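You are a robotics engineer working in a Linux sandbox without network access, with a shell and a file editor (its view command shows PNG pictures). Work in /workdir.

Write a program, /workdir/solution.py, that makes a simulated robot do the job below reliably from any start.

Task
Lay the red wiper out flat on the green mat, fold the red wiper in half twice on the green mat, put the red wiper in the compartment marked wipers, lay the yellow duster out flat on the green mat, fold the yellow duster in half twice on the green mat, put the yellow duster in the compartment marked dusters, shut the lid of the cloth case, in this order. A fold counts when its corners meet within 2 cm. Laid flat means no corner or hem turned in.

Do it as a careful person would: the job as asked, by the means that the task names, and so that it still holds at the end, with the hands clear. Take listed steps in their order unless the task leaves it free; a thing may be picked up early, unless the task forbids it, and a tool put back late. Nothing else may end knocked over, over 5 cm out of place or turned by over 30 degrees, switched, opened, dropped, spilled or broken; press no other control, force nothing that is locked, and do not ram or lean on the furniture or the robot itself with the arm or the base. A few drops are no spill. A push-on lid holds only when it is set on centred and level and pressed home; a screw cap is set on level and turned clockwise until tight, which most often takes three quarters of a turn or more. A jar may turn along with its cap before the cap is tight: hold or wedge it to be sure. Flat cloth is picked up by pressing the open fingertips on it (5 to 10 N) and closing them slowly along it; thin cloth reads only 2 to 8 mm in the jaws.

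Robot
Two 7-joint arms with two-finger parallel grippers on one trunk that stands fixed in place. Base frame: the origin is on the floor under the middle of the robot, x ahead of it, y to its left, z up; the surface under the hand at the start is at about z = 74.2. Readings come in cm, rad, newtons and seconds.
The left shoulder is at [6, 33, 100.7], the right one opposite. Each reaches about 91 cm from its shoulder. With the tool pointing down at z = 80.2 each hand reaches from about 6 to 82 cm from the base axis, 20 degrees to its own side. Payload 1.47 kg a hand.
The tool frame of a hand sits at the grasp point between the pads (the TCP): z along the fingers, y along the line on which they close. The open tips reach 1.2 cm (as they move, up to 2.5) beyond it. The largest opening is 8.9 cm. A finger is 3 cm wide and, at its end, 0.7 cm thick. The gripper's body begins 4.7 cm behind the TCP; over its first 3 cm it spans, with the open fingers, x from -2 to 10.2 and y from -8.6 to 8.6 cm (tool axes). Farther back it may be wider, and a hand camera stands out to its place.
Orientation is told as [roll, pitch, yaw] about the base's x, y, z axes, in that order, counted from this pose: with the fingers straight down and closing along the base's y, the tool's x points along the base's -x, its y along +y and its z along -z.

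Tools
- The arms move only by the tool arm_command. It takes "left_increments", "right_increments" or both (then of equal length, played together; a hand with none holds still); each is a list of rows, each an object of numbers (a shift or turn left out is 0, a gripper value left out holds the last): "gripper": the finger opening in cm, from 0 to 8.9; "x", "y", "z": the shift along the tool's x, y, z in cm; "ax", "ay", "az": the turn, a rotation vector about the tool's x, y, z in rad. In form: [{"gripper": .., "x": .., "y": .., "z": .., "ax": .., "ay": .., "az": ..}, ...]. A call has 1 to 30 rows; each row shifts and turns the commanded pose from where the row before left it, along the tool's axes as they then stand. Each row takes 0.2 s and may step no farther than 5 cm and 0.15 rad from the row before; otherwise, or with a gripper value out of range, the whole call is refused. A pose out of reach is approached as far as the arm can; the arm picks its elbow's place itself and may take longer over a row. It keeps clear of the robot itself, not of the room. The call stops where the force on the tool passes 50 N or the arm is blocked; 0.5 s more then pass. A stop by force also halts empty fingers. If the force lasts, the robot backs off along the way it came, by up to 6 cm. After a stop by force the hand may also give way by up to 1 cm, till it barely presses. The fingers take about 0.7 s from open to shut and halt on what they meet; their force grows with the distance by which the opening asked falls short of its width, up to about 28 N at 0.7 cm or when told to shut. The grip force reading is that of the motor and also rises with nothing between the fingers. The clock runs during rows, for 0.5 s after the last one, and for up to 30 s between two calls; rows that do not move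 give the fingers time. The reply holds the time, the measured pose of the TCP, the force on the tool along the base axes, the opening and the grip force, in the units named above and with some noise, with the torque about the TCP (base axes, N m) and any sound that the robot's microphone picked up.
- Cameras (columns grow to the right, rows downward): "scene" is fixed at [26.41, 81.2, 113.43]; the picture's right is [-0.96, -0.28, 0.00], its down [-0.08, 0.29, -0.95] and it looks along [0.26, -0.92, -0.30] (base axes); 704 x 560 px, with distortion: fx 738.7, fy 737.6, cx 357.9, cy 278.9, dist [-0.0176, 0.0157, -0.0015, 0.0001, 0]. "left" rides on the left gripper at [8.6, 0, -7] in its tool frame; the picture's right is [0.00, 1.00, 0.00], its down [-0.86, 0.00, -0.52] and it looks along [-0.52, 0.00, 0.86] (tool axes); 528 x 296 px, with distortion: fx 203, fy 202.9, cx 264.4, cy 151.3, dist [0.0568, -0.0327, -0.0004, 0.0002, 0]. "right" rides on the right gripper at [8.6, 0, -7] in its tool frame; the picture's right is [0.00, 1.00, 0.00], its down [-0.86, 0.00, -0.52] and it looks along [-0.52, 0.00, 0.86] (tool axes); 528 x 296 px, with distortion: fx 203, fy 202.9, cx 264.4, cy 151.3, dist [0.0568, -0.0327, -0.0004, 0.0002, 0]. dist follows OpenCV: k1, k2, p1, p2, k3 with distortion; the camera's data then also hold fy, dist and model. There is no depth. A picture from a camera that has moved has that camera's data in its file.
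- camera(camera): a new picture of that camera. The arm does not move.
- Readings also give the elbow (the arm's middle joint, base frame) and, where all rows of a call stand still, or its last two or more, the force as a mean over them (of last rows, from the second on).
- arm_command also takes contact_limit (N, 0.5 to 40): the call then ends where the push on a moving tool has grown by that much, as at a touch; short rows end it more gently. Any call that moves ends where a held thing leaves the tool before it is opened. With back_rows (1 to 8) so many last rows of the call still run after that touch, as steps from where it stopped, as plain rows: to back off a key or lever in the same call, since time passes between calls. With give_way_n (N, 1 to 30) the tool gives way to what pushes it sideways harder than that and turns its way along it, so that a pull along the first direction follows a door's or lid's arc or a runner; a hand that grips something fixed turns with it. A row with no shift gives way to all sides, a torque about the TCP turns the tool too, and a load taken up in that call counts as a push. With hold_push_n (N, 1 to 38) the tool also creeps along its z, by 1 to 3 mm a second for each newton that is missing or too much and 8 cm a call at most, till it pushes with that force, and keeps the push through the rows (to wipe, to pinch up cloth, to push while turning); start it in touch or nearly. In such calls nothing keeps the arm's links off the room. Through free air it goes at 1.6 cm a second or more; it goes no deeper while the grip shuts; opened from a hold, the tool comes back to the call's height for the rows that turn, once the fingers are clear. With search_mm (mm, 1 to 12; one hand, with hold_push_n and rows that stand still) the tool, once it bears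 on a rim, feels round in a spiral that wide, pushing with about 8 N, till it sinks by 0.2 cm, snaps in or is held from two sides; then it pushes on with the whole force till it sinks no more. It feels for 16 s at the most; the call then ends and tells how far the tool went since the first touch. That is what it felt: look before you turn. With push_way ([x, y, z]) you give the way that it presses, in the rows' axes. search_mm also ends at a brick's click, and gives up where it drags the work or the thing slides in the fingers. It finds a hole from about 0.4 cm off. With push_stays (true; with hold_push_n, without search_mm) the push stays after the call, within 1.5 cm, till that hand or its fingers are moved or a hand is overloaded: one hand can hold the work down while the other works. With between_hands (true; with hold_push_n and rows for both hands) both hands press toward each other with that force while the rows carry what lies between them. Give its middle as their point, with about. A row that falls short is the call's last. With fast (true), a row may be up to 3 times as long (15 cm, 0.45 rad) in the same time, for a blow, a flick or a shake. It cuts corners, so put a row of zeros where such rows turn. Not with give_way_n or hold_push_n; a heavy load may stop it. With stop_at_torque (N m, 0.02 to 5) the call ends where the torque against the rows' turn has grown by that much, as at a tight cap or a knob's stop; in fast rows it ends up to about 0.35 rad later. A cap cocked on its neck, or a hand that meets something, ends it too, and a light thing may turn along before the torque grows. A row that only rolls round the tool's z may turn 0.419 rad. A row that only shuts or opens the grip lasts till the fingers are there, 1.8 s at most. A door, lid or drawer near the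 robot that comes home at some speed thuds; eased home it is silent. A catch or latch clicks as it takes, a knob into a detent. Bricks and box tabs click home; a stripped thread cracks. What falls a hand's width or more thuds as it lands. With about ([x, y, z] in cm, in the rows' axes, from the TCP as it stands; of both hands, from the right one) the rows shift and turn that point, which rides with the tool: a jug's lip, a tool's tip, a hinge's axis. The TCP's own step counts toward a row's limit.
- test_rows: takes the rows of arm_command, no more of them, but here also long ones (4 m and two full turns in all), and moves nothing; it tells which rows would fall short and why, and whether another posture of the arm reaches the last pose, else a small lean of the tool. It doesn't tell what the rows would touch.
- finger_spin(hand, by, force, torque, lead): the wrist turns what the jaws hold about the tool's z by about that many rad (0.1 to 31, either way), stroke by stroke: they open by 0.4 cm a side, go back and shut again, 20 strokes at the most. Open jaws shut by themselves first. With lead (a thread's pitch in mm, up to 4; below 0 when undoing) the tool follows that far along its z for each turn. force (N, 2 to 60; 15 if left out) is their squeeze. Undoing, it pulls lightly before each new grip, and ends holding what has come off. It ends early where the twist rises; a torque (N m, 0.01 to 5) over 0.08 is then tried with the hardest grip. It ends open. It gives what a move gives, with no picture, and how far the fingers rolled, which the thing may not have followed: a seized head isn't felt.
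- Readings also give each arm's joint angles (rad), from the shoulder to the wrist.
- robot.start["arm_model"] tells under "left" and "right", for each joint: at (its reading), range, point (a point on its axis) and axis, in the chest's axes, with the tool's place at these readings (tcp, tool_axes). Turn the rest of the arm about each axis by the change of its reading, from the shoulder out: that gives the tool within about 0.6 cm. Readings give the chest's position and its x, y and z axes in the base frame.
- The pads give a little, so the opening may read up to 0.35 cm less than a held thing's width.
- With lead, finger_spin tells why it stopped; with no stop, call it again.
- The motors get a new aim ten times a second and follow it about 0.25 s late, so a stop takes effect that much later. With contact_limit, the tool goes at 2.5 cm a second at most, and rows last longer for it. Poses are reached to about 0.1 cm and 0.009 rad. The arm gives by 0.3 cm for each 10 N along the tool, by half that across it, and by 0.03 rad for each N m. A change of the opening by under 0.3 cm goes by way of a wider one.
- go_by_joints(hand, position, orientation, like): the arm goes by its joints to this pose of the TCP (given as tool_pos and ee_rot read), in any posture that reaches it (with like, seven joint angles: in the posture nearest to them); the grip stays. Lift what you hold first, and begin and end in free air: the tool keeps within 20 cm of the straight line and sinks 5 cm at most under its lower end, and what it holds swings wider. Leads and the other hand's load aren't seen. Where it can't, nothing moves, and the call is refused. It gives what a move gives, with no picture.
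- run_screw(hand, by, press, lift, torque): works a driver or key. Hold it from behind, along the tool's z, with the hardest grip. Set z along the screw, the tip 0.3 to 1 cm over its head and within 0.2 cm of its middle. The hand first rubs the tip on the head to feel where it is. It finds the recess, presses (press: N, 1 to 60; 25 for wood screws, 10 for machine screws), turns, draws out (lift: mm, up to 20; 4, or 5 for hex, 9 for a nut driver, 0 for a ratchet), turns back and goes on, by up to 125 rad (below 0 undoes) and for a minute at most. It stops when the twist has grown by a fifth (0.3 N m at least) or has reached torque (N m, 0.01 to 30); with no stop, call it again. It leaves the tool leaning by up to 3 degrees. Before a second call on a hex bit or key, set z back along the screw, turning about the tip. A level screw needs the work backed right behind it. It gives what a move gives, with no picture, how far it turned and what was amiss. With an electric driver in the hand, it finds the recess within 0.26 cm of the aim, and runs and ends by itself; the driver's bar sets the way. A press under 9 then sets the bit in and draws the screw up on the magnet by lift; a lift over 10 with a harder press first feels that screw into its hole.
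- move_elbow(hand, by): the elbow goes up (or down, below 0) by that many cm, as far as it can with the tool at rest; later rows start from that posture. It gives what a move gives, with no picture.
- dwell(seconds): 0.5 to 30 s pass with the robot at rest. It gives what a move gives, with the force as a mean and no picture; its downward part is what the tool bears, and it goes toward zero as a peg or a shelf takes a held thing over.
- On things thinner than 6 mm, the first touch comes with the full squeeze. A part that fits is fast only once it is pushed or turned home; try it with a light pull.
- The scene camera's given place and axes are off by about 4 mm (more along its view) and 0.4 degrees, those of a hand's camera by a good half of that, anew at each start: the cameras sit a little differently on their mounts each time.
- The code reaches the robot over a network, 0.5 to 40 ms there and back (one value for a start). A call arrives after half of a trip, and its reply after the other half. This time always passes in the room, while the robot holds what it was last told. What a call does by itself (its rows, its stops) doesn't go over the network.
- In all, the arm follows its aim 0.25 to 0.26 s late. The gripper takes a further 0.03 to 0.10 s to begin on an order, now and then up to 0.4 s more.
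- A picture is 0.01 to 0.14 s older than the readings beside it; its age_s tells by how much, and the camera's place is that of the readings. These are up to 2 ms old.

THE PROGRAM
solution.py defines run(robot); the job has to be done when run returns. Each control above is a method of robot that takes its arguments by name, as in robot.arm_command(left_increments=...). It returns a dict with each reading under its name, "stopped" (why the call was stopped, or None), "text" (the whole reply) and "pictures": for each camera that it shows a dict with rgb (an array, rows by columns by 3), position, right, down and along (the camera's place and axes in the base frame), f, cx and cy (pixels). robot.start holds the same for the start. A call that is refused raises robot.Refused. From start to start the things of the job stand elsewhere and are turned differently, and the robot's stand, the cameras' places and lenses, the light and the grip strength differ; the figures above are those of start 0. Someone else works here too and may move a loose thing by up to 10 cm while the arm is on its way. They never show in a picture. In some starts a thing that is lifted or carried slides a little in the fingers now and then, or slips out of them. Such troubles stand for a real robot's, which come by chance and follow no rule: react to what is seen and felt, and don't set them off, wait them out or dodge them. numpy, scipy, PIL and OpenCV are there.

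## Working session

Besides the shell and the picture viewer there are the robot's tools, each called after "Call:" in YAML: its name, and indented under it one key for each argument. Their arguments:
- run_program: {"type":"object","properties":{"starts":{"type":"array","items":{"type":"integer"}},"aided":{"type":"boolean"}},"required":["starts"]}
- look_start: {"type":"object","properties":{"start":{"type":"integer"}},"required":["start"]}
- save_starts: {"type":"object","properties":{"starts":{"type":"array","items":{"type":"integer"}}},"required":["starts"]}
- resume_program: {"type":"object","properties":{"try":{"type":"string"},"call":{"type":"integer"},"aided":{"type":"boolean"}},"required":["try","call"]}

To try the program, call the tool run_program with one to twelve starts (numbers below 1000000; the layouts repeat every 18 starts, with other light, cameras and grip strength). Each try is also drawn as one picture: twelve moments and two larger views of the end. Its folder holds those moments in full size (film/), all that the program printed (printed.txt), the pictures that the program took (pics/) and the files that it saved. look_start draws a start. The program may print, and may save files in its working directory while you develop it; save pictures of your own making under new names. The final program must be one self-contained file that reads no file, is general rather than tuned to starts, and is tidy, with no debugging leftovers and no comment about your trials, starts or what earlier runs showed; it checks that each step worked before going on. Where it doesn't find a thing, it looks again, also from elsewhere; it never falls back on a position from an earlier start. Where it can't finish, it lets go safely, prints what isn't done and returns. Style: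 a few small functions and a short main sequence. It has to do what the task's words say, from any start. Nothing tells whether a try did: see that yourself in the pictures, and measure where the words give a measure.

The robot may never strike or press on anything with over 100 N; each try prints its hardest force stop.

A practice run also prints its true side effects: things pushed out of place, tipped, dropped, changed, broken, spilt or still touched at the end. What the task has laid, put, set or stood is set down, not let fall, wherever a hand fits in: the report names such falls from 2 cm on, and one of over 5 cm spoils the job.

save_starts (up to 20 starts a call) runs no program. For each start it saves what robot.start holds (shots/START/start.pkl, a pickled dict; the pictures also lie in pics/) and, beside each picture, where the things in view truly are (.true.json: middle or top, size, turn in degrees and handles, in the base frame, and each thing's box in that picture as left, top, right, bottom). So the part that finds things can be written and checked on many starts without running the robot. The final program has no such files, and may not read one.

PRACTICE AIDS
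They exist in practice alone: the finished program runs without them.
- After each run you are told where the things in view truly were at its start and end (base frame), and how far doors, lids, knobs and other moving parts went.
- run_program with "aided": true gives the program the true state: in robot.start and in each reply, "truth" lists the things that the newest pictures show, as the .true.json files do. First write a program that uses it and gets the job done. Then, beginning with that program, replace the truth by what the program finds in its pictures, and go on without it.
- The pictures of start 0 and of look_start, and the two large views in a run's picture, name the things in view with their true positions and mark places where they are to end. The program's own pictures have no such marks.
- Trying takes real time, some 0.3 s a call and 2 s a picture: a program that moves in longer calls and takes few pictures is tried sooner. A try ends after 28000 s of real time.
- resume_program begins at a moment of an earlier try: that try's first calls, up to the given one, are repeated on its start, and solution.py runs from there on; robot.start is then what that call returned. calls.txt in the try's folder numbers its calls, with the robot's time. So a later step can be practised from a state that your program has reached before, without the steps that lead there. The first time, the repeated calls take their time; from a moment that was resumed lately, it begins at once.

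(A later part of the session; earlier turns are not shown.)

```bash
cd /workdir; ls; ls src dev; wc -l src/*
```

```text
__pycache__
dev
log.txt
old
pics
runs
shots
solution.py
src
start0
dev:
b.sh
base.py
cl.py
close.py
corners.py
dbg.py
e1.py
e10.py
e11.py
e12.py
e13.py
e14.py
e15.py
e16.py
e17.py
e18.py
e2.py
e3.py
e4.py
e5.py
e6.py
e7.py
e8.py
e9.py
flow.sh
kin.py
lab.py
last.py
load.py
m.png
m1.png
mont.py
p1_core.py
p2_case.py
p3_cloth.py
setup.py
sheet.py
sheet0.png
sheet1.png
sheet2.png
show.sh
sum.sh
t2.py
t3.py
t5.py
t6.py
t7.py
t8.py
t9.py
t_case.py
top.py
tops.py
truths.py
v0.py
v1.py
x1.py
x2.py
zoom.py

src:
a_core.py
b.sh
b_case.py
c_cloth.py
spy.py
  331 src/a_core.py
    5 src/b.sh
  218 src/b_case.py
  559 src/c_cloth.py
   57 src/spy.py
 1170 total
```

```bash
cd /workdir; cat src/a_core.py
```

```text
"""Lays out, folds and stows the red wiper and the yellow duster, and shuts the cloth case.

The case is parked beside the mat while a cloth is worked on, fetched for loading, and put back at the end.
Each fold is made by pinching the cloth's midline at both ends, letting the halves hang and laying them down.
Lengths are in cm, angles in rad, forces in N.
"""
import time
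from collections import namedtuple
from contextlib import suppress
from itertools import product

import cv2
import numpy as np
from scipy.ndimage import gaussian_filter, gaussian_filter1d, minimum_filter1d
from scipy.optimize import least_squares, minimize
from scipy.spatial.transform import Rotation

HANDS = ("left", "right")
SHOULDER = {"left": np.array([6.0, 33.0, 100.7]), "right": np.array([6.0, -33.0, 100.7])}
REST = {"left": np.array([48.0, 50.0]), "right": np.array([48.0, -52.0])}
LEAST_TURN = {"left": -0.2, "right": 0.3}   # where each wrist's full circle begins, from the arm's own direction
TOOL_DOWN = np.diag([-1.0, 1.0, -1.0])
TABLE = 74.2          # height of the work surface
TIP = 2.5             # the shut fingertips reach this far beyond the TCP
LOW = TABLE + 14      # TCP height that clears cloth
CLEAR = TABLE + 34    # TCP height that clears the open lid
CELL = 0.2            # size of a cell of the table maps
ORIGIN = np.array([10.0, -95.0])
MAP_SHAPE = (500, 880)
LOOKOUTS = np.array([[64.0, -5], [64, -35], [55, 30], [45, -55], [40, -10], [50, 55]])

Corner = namedtuple("Corner", "point inward angle")
Grasp = namedtuple("Grasp", "pose side")   # side: the sign of the tool's y toward the finger that moves, 0 for both


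class Trouble(Exception):
    """A step has failed and can be tried again."""


# ---------------------------------------------------------------- geometry

def unit(v):
    return np.asarray(v, float) / max(np.linalg.norm(v), 1e-9)


def cross(a, b):
    return a[..., 0] * b[..., 1] - a[..., 1] * b[..., 0]


def way(angle):
    return np.array([np.cos(angle), np.sin(angle)])


def leftward(v):
    return np.array([-v[1], v[0]])


def bearing(v):
    return float(np.arctan2(v[1], v[0]))


def wrapped(angle):
    return (angle + np.pi) % (2 * np.pi) - np.pi


def level(points, z):
    """Points of the table's plan, put at a height."""
    return np.concatenate([points, np.full((*points.shape[:-1], 1), z)], -1)


def pose(xy, z, heading, lean=(0.0, 0.0)):
    """A hand's pose: the TCP, the way its camera faces, and the way (and angle) its fingers lean."""
    return np.array([xy[0], xy[1], z, heading, lean[0], lean[1]], float)


def shifted(p, xy=(0.0, 0.0), z=0.0):
    return p + pose(xy, z, 0)


def axes(p):
    return (Rotation.from_rotvec([p[5], -p[4], 0]) * Rotation.from_euler("z", p[3])).as_matrix() @ TOOL_DOWN


def pose_of(place, frame, rough_heading):
    """The pose with these tool axes, its heading counted so that it lies near a rough one."""
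    lean = unit(frame[:2, 2]) * np.arccos(np.clip(-frame[2, 2], -1, 1))
    upright = Rotation.from_rotvec([-lean[1], lean[0], 0]).as_matrix() @ frame
    return pose(place, place[2], rough_heading + wrapped(bearing(-upright[:2, 0]) - rough_heading), lean)


def tips(opening):
    """How far the fingertips reach beyond the TCP."""
    return 5.5 * np.cos(np.arcsin(opening / 11 - 0.149)) - 3.0


def outward(hand, xy):
    return unit(np.asarray(xy)[:2] - SHOULDER[hand][:2])


def twist(hand, p):
    """How far the wrist is turned from the middle of its range."""
    return p[3] - bearing(outward(hand, p)) - LEAST_TURN[hand] - np.pi


def aim(hand, xy, z, heading, lean=(0.0, 0.0)):
    """A pose with its heading counted so that it lies within the wrist's range."""
    p = pose(xy, z, heading, lean)
    p[3] += wrapped(twist(hand, p)) - twist(hand, p)
    return p


def stretch(hand, p):
    """Distance from the shoulder to the wrist; the arm spans 64.8 cm."""
    along, to_shoulder = axes(p)[:, 2], SHOULDER[hand] - p[:3]
    wrist = p[:3] - 24.7 * along + 7.6 * unit(to_shoulder - along * (to_shoulder @ along))
    return np.linalg.norm(wrist - SHOULDER[hand])


def within_reach(hand, p):
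    """The pose, turned no farther than the wrist allows and leaning as little as the arm's length demands."""
    p = p.copy()
    p[3] += np.clip(twist(hand, p), -3.0, 3.0) - twist(hand, p)
    for _ in range(40):
        if stretch(hand, p) > (63.6 if p[2] < LOW else 62.5):
            p[4:] += 0.025 * outward(hand, p)
    return p


def cheapest(options):
    """The (cost, choice) with the least cost."""
    return min(options, key=lambda option: option[0], default=(np.inf, None))


# ---------------------------------------------------------------- seeing

def to_cells(xy):
    return (np.asarray(xy) - ORIGIN) / CELL


def from_cells(cells):
    return np.asarray(cells) * CELL + ORIGIN


def opened(mask, size):
    return cv2.morphologyEx(mask.astype(np.uint8), cv2.MORPH_OPEN, np.ones((size, size)))


def grown(mask, size):
    return cv2.dilate(mask.astype(np.uint8), np.ones((size, size))) > 0


def remounted(camera, error):
    """A camera's data after a small turn about its own axes and a shift along them."""
    names = ("right", "down", "along")
    frame = np.array([camera[name] for name in names])
    turned = Rotation.from_rotvec(error[:3]).as_matrix().T @ frame
    return {**camera, **dict(zip(names, turned)), "position": camera["position"] + error[3:] @ frame}


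def on_plane(camera, pixels, z):
    """The points of the level plane at height z that show at these pixels."""
    lens = np.array([[camera["f"], 0, camera["cx"]], [0, camera["fy"], camera["cy"]], [0, 0, 1]])
    rays = cv2.undistortPoints(np.float64(pixels)[:, None], lens, np.float64(camera["dist"]))[:, 0]
    rays = rays @ [camera["right"], camera["down"]] + camera["along"]
    return camera["position"][:2] + rays[:, :2] * (z - camera["position"][2]) / np.minimum(rays[:, 2:], -0.05)


class View:
    """One picture of a hand's camera, sorted into colours, with the camera's geometry."""

    def __init__(self, picture):
        self.camera = dict(picture)
        self.rgb = rgb = cv2.GaussianBlur(np.asarray(picture["rgb"], np.float32), (3, 3), 0.6) + 4
        warm, cool = np.log(rgb[..., 0] / rgb[..., 1]), np.log(rgb[..., 2] / rgb[..., 1])
        pale = (np.hypot(warm, cool) < 0.22) & (rgb.min(-1) > 110)
        if pale.sum() > 2000:
            warm, cool = warm - np.median(warm[pale]), cool - np.median(cool[pale])
        self.colour = {"red": (warm > 0.27) & (cool > -0.45) & (warm > -1.2 * cool),
                       "yellow": (cool < -0.6) & (warm > -0.25) & (warm < 0.5),
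                       "green": (warm < -0.25) & (cool > -0.5) & (cool < -0.03),
                       "blue": (cool - warm > 0.18) & (cool > 0) & (warm < 0) & (rgb[..., 0] < 105),
                       "pale": (np.hypot(warm, cool) < 0.15) & (rgb.min(-1) > 80)}
        _, parts = cv2.connectedComponents(opened((rgb.max(-1) < 95) & (np.hypot(warm, cool) < 0.17), 5))
        self.clear = ~grown(np.isin(parts, parts[-3][parts[-3] > 0]), 9)   # not hidden by the fingers

    def pixels(self, points):
        """Where points show in the picture, and whether the lens takes them in at all."""
        c = self.camera
        d = np.asarray(points, np.float32) - np.float32(c["position"])
        depth = np.maximum(d @ np.float32(c["along"]), 0.01)
        x, y = d @ np.float32(c["right"]) / depth, d @ np.float32(c["down"]) / depth
        k1, k2, p1, p2, k3 = map(float, c["dist"])
        r2 = np.minimum(x * x + y * y, 2.4)
        bend = 1 + r2 * (k1 + r2 * (k2 + r2 * k3))
        u = c["f"] * (x * bend + 2 * p1 * x * y + p2 * (r2 + 2 * x * x)) + c["cx"]
        v = c["fy"] * (y * bend + p1 * (r2 + 2 * y * y) + 2 * p2 * x * y) + c["cy"]
        return np.stack([u, v], -1).astype(np.float32), r2 < 2.4

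    def sample(self, image, points):
        """An image of this camera, read off at a grid of points in the room."""
        uv, seen = self.pixels(points)
        uv[~seen] = -9
        return cv2.remap(np.float32(image), uv, None, cv2.INTER_LINEAR)

    def from_above(self, image, z=TABLE):
        """An image of this camera, laid on the level plane at height z as a table map."""
        return self.sample(image, level(from_cells(np.moveaxis(np.indices(MAP_SHAPE), 0, -1)), z))


# ---------------------------------------------------------------- moving

def row_between(a, b, grip=None):
    frame = axes(a)
    step = [*(frame.T @ (b[:3] - a[:3])), *Rotation.from_matrix(frame.T @ axes(b)).as_rotvec()]
    row = dict(zip(("x", "y", "z", "ax", "ay", "az"), map(float, step)))
    return row if grip is None else {**row, "gripper": float(grip)}


def resting(hand):
    return aim(hand, REST[hand], CLEAR + 2, np.pi)


def route(here, goal, height):
    """The poses by which a hand gets to a goal, keeping above a height on its way across."""
    floor = max(height, goal[2]) if np.linalg.norm(goal[:2] - here[:2]) > 3 else goal[2]
    return [shifted(here, z=max(floor - here[2], 0)), shifted(goal, z=floor - goal[2]), goal]


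class Rig:
    """The two arms, moved through poses given in the base frame."""

    def __init__(self, robot):
        self.robot = robot
        self.state = robot.start
        self.mounts = {h: np.zeros(6) for h in HANDS}   # how each camera sits, against its given place

    def where(self, hand):
        place = np.array(self.state[hand + "_tool_pos"], float)
        frame = Rotation.from_euler("xyz", self.state[hand + "_ee_rot"]).as_matrix() @ TOOL_DOWN
        roll = self.state[hand + "_joint angles"][6] * (1 if hand == "left" else -1)
        return pose_of(place, frame, bearing(outward(hand, place)) + np.pi + roll)

    def opening(self, hand):
        return self.state[hand + "_gripper_width"]

    def holds(self, hand):
        return 0.1 < self.opening(hand) < 1.6

    def command(self, rows, **options):
        """Runs rows; tells whether they ran to their end, which only an expected touch may prevent."""
        self.state = self.robot.arm_command(**{h + "_increments": r for h, r in rows.items()}, **options)
        if self.state["stopped"] and "contact_limit" not in options:
            raise Trouble(f"a move was stopped ({self.state['stopped']})")
        return not self.state["stopped"]

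    def move(self, paths, speed=23.0, grip=None, **options):
        """Moves the hands together through their lists of poses; tells whether they got to the end."""
        knots = {h: np.vstack([self.where(h)] + [within_reach(h, p) for p in path]) for h, path in paths.items()}
        legs = np.abs(np.diff(np.stack(list(knots.values())), axis=1))
        beats = np.maximum(np.linalg.norm(legs[..., :3], axis=-1) / (0.2 * speed),
                           (legs[..., 3] + np.linalg.norm(legs[..., 4:], axis=-1)) / 0.145).max(0)
        clock = np.concatenate([[0], np.cumsum(np.maximum(np.ceil(beats - 0.01), 1))])
        for first in range(0, int(clock[-1]), 30):
            ticks = np.arange(first, min(first + 30, clock[-1]) + 1)
            tracks = {h: np.stack([np.interp(ticks, clock, k) for k in knot.T], 1) for h, knot in knots.items()}
            if not self.command({h: [row_between(a, b, grip) for a, b in zip(t, t[1:])] for h, t in tracks.items()}, **options):
                return False
            for hand, track in tracks.items():
                miss = self.where(hand) - track[-1]
                if np.linalg.norm(miss[:3]) > 1.5 or abs(miss[3]) > 0.3:
                    raise Trouble(f"the {hand} arm fell short")
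        return True

    def rise(self, hands, by, speed=23.0, **options):
        return self.move({h: [shifted(self.where(h), z=by)] for h in hands}, speed, **options)

    def grip(self, hands, opening):
        self.command({h: [{"gripper": opening}] for h in hands})

    def travel(self, goals, height=LOW, grip=None):
        """Moves hands to their goals, keeping above a height. A hand that has no goal and holds nothing goes to rest."""
        idle = {h: resting(h) for h in HANDS if not self.holds(h)}
        self.move({h: route(self.where(h), goal, height) for h, goal in {**idle, **goals}.items()}, grip=grip)

    def look(self, hand):
        time.sleep(0.3)
        return View(remounted(self.robot.camera(camera=hand)["pictures"][hand], self.mounts[hand]))

    def look_down(self, xy, distance, height=LOW, heading=np.pi):
        """Brings a hand's camera over a spot of the table and takes a picture."""
        eye = "left" if xy[1] > 16 else "right"
        self.travel({eye: aim(eye, xy + 5.7 * way(heading), TABLE + distance - 9.5, heading, -0.35 * way(heading))}, height)
        if self.opening(eye) < 8:
            self.grip([eye], 8.9)
        return self.look(eye)

    def straighten(self, hand):
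        """Brings a resting arm whose shoulder has wound itself up back to the plain elbow-up posture."""
        joints = self.state[hand + "_joint angles"]
        if joints[1] < 0 or abs(joints[0]) > 2.2:
            with suppress(self.robot.Refused):
                self.state = self.robot.go_by_joints(hand=hand, position=self.state[hand + "_tool_pos"],
                                                     orientation=self.state[hand + "_ee_rot"], like=[0, 0.3, 0, 1.5, 0, 1.3, joints[6]])

    def retreat(self):
        """Sets down whatever the hands hold, lets go and takes both hands to rest."""
        holders = [h for h in HANDS if self.holds(h)]
        with suppress(Trouble):
            if holders:
                self.rise(holders, min(0, TABLE + 4.2 - min(self.where(h)[2] for h in holders)), contact_limit=14)
        with suppress(Trouble):
            self.command({h: [{"gripper": float(np.clip(self.opening(h), 2.5, 8.9))}] for h in HANDS})
        for hand in sorted(HANDS, key=lambda h: -self.where(h)[2]) * 2:
            with suppress(Trouble):
                if np.linalg.norm(self.where(hand) - resting(hand)) > 2:
                    self.move({hand: route(self.where(hand), resting(hand), CLEAR)})
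                self.straighten(hand)


def persist(rig, step, *arguments, tries=4):
    """Does a step, and begins it again when it fails."""
    for left in reversed(range(tries)):
        try:
            return step(rig, *arguments)
        except Trouble as trouble:
            if not left:
                raise
            print(f"{step.__name__}: {trouble}; trying again")
            rig.retreat()
```

```bash
cd /workdir; cat src/b_case.py
```

```text
# ---------------------------------------------------------------- the mat and the case

MAT_HALF = 21.0
CASE_HALF = np.array([9.7, 19.2])   # half its depth (front to hinge) and half its length
CASE_HEIGHT = 4.5
HINGE = np.array([9.9, 4.7])        # from the middle of the foot: backward, up
LID = 20.9
LID_OPEN = np.radians(110)
FORK = 4.5                          # the opening with which the fingers straddle the lid


def find_mat(views):
    """The middle of the green mat, or None unless the pictures show all of its sides."""
    points = from_cells(np.argwhere(opened(sum(v.from_above(v.colour["green"]) for v in views) > 0.6, 7)))
    if len(points) * CELL ** 2 > 300:
        low, high = np.percentile(points, 0.1, axis=0), np.percentile(points, 99.9, axis=0)
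        if np.abs((high - low) / 2 - MAT_HALF).max() < 1.5:
            return (low + high) / 2


def mat_border(view, mat):
    """The picture's points where the mat meets the bare table."""
    green, near_table = opened(view.colour["green"], 3), grown(view.colour["pale"], 7) & view.clear
    steps = [np.argwhere((np.diff(green, axis=a) != 0) & np.delete(near_table, 0, a)) + 0.5 * np.eye(2)[a] for a in (0, 1)]
    pixels = np.vstack(steps)[:, ::-1]
    pixels = pixels[np.abs(pixels[:, 0] - view.camera["cx"]) < 0.9 * view.camera["f"]]
    return pixels[np.abs(np.abs(on_plane(view.camera, pixels, TABLE) - mat).max(1) - MAT_HALF) < 1.5]


def calibrate(rig, mat):
    """Finds how the right camera really sits on its hand, from pictures of the mat taken with the hand turned three ways."""
    rig.mounts["right"] = np.zeros(6)
    views = [rig.look_down(mat + [0, side], 44, CLEAR, turn) for side, turn in
             ((min(-10, -16 - mat[1]), 1.9), (-2, np.pi), (min(8, 5 - mat[1]), 4.7))]
    borders = [(v.camera, mat_border(v, mat)) for v in views]
    if min(len(pixels) for _, pixels in borders) < 150:
        raise Trouble("too little of the mat is to be seen")

    def misfit(x):
        points = np.vstack([on_plane(remounted(camera, x[:6]), pixels, TABLE) for camera, pixels in borders]) - x[6:8]
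        off = np.abs(points @ np.column_stack([way(x[10]), leftward(way(x[10]))])) - x[8:10]
        return np.r_[off.max(1), 20 * x[:3], 0.3 * x[3:6]]

    rig.mounts["right"] = least_squares(misfit, np.r_[np.zeros(6), mat, MAT_HALF, MAT_HALF, 0], loss="soft_l1", f_scale=0.15).x[:6]


def on_case(case, points):
    """Points (toward the hinge, along it, up) of a case at (x, y, turn), in the base frame."""
    points, back = np.asarray(points, float), way(case[2])
    return np.concatenate([case[:2] + points[..., :1] * back + points[..., 1:2] * leftward(back),
                           TABLE - 0.1 + points[..., 2:]], -1)


def on_lid(angle, out, side):
    return np.array([HINGE[0] - out * np.cos(angle), side, HINGE[1] + out * np.sin(angle)])


def case_faces(angle):
    """The outlines of the case's foot, walls and lid, in its own frame."""
    ring = np.array([[-1, -1], [-1, 1], [1, 1], [1, -1]]) * CASE_HALF
    faces = [[[*p, 0] for p in ring]]
    faces += [[[*a, 0], [*b, 0], [*b, CASE_HEIGHT], [*a, CASE_HEIGHT]] for a, b in zip(ring, np.roll(ring, 1, 0))]
    faces += [[on_lid(angle, out, side * CASE_HALF[1]) for out, side in ((0, -1), (0, 1), (LID, 1), (LID, -1))]]
    faces = np.array(faces, float)
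    share = np.linspace(0, 1, 6, endpoint=False)[:, None]
    return (faces[:, :, None] * (1 - share) + np.roll(faces, -1, 1)[:, :, None] * share).reshape(len(faces), -1, 3)


def case_evidence(view):
    """+1 where the picture shows the case or what lies in it, -1 where it shows something else."""
    blue = opened(view.colour["blue"], 3)
    outlines, _ = cv2.findContours(blue, cv2.RETR_EXTERNAL, cv2.CHAIN_APPROX_SIMPLE)
    solid = cv2.drawContours(np.zeros_like(blue), outlines, -1, 1, -1) > 0
    other = view.colour["pale"] | view.colour["green"]
    return (np.where(solid, 1, np.where(other, -1, 0)) * view.clear).astype(np.float32)


def case_match(case, views, evidence, angle):
    """The pixels that speak for a case standing there less those against it, and all the pixels that speak."""
    faces = on_case(case, case_faces(angle))
    agreed = total = 0.0
    for view, signs in zip(views, evidence):
        drawn = np.zeros(signs.shape, np.uint8)
        for outline in view.pixels(faces)[0]:
            cv2.fillPoly(drawn, [np.int32(np.clip(outline, -2000, 2000) * 16)], 255, cv2.LINE_AA, 4)
        agreed += cv2.sumElems(drawn * signs)[0] / 255
        total += cv2.sumElems(drawn * np.abs(signs))[0] / 255
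    return agreed, total


def rough_cases(views, evidence):
    """The few best places for the open case, from a coarse search of the whole table."""
    body = [[a, b, 2.0] for a in (-8, 0, 8) for b in (-17, -8, 0, 8, 17)]
    spots = np.array(body + [on_lid(LID_OPEN, out, b) for out in (9, 18) for b in (-17, -8, 0, 8, 17)])
    maps = {z: sum(v.from_above(e, TABLE + z) for v, e in zip(views, evidence)) for z in set(spots[:, 2])}
    places = np.stack(np.meshgrid(np.arange(34, 86, 1.5), np.arange(-70, 30, 1.5)), -1).reshape(-1, 2)
    found = []
    for turn in np.radians(np.arange(0, 360, 10)):
        offsets = on_case(np.array([0, 0, turn]), spots)[:, :2]
        score = sum(maps[z][tuple(np.int32(to_cells(places + d)).T)] for d, z in zip(offsets, spots[:, 2]))
        found.append((score.max(), np.array([*places[score.argmax()], turn])))
    return [case for _, case in sorted(found, key=lambda f: -f[0])[:5]]


def fit_case(views, guesses=(), angle=LID_OPEN):
    """The (x, y, turn) of the case with its lid at an angle, or None unless the pictures bear it out."""
    evidence = [case_evidence(v) for v in views]

    def misfit(case):
        return -case_match(case, views, evidence, angle)[0]

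    case = min([*guesses, *rough_cases(views, evidence)], key=misfit)
    for size in (3.0, 0.8):
        simplex = case + np.vstack([np.zeros(3), np.diag([size, size, size / 20])])
        case = minimize(misfit, case, method="Nelder-Mead", options={"initial_simplex": simplex, "xatol": 0.03, "fatol": 5}).x
    agreed, total = case_match(case, views, evidence, angle)
    seen = np.any([v.sample(v.clear, on_case(case, case_faces(angle)[:1])) > 0.5 for v in views], 0).mean()
    return case if agreed > 0.8 * max(total, 3000) and seen > 0.7 else None


def survey(rig):
    """Finds the mat and the case."""
    views = [View(rig.robot.start["pictures"][h]) for h in HANDS] + [rig.look_down(LOOKOUTS[0], 54, CLEAR)]
    for spot in LOOKOUTS[1:]:
        views.append(rig.look_down(spot, 54, CLEAR))
        mat, case = find_mat(views), fit_case(views)
        if mat is not None and case is not None:
            return mat, case
    raise Trouble("the mat or the case is not to be seen")


def find_case(rig, guess):
    """Looks for the open case where it is thought to be, then all over the table."""
    views = []
    for spot in [guess[:2] + [4, 0], *LOOKOUTS]:
        views.append(rig.look_down(spot, 50, CLEAR))
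        case = fit_case(views, [guess])
        if case is not None:
            return case
    raise Trouble("the open case is not to be seen")


def carry_case(rig, case, goal, turning_spot):
    """Lifts the case a little by its divider, turns it over a free spot and sets it down at the goal."""
    first, last = (aim("right", c[:2] + 2.0 * way(c[2]), TABLE + 4.4, c[2]) for c in (case, goal))
    rig.travel({"right": shifted(first, z=6)}, CLEAR, grip=2.8)
    view = rig.look("right")
    agreed, total = case_match(case, [view], [case_evidence(view)], LID_OPEN)
    if agreed < 0.8 * total or not rig.move({"right": [first]}, contact_limit=8):
        raise Trouble("the case is no longer where it was seen")
    rig.grip(["right"], 0)
    rig.rise(["right"], 1.3, 6)
    if not rig.holds("right") or rig.state["right_ft_force"][2] > -4:
        raise Trouble("the case has not come up with the hand")
    stops = [pose(turning_spot, first[2], p[3]) for p in (first, last) if abs(last[3] - first[3]) > 0.4] + [last]
    rig.move({"right": [shifted(p, z=1.3) for p in stops]}, 15)
    rig.move({"right": [shifted(last, z=-0.2)]}, contact_limit=14)
    rig.grip(["right"], 2.0)
    rig.rise(["right"], 7)


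def move_case(rig, mat, case, goal):
    """Carries the case till it is seen to stand at the goal. The array `case` follows its place."""
    for _ in range(4):
        case[:] = find_case(rig, case)
        if np.linalg.norm(case[:2] - goal[:2]) < 2 and abs(wrapped(case[2] - goal[2])) < 0.2:
            return
        carry_case(rig, case, goal, np.array([max(mat[0], 50), mat[1] - 35]))
        case[:] = goal
    raise Trouble("the case does not get to its place")


def lid_path(case, side, slant, flip):
    """The poses by which the open fingers straddle the lid's front edge (side 0) or a side edge, and lead it down."""
    path = []
    for angle in np.linspace(LID_OPEN, 0.14, 22):
        out, under = np.array([-np.cos(angle), 0, np.sin(angle)]), np.array([-np.sin(angle), 0, -np.cos(angle)])
        spot = on_lid(angle, LID - 3 * abs(side), side * CASE_HALF[1])
        finger = unit([slant, -side, -1] if side else [np.interp(angle, [0.3, 1.57], [0.9, 0]), slant, -1])
        jaw = flip * unit(np.cross(out if side else [0, 1, 0], finger))
        spot -= np.interp(angle, [1.2, 1.57], [FORK / 2, 0]) * jaw * np.sign(jaw @ under)
        spot += (np.interp(angle, [0, 1.2], [1.4, 2.5]) - tips(FORK)) * finger
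        place, frame = on_case(case, spot), Rotation.from_euler("z", case[2]).apply([np.cross(jaw, finger), jaw, finger]).T
        path.append(pose_of(place, frame, bearing(outward("right", place)) + LEAST_TURN["right"] + np.pi))
    back, away = -6 * axes(path[0])[:, 2], 3.5 * (side * leftward(way(case[2])) if side else -way(case[2]))
    return [shifted(path[0], back[:2], back[2]), *path, shifted(path[-1], away, -2.0)]


def awkwardness(mat, path):
    """How near a path takes the right arm to its limits, and the hand to the table or the wall behind it."""
    hull = np.array([p[:3] + np.array([[11, 0, -7], [0, 7.5, -6], [0, -7.5, -6], [0, 0, -30]]) @ axes(p).T for p in path])
    spans, turn = [stretch("right", p) for p in path], max(abs(twist("right", p)) for p in path)
    excess = [max(spans) - 61, 30 - min(spans), 10 * (turn - 2.4), TABLE + 2.5 - hull[..., 2].min(), hull[..., 0].max() - mat[0] - 31]
    return np.maximum(excess, 0).sum() + 0.3 * turn


def shut_lid(rig, mat, case):
    """Leads the lid down between the open fingers, and checks that the case is shut."""
    paths = [(lid_path(case, side, slant, flip), 0.5 * abs(side) + abs(slant))
             for side, slant, flip in product((0, 1, -1), (0, 0.5, -0.5, 1, -1), (1, -1))]
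    path = cheapest([(cost + awkwardness(mat, path), path) for path, cost in paths])[1]
    rig.travel({"right": path[0]}, CLEAR, grip=FORK)
    if rig.move({"right": path[1:2]}, contact_limit=6):
        rig.move({"right": path[2:]}, contact_limit=14)
    back = -6 * axes(rig.where("right"))[:, 2]
    rig.move({"right": [shifted(rig.where("right"), back[:2], back[2])]}, 8)
    if not is_shut(rig, case):
        case[:] = find_case(rig, case)
        raise Trouble("the lid is not shut")


def is_shut(rig, case):
    """Whether the case is seen with its lid down and no cloth showing."""
    view = rig.look_down(case[:2] + [4, 0], 50, CLEAR)
    found = fit_case([view], [case], angle=0.0)
    return found is not None and max(view.sample(view.colour[c], on_case(found, case_faces(0.0))).mean() for c in ("red", "yellow")) < 0.05
```

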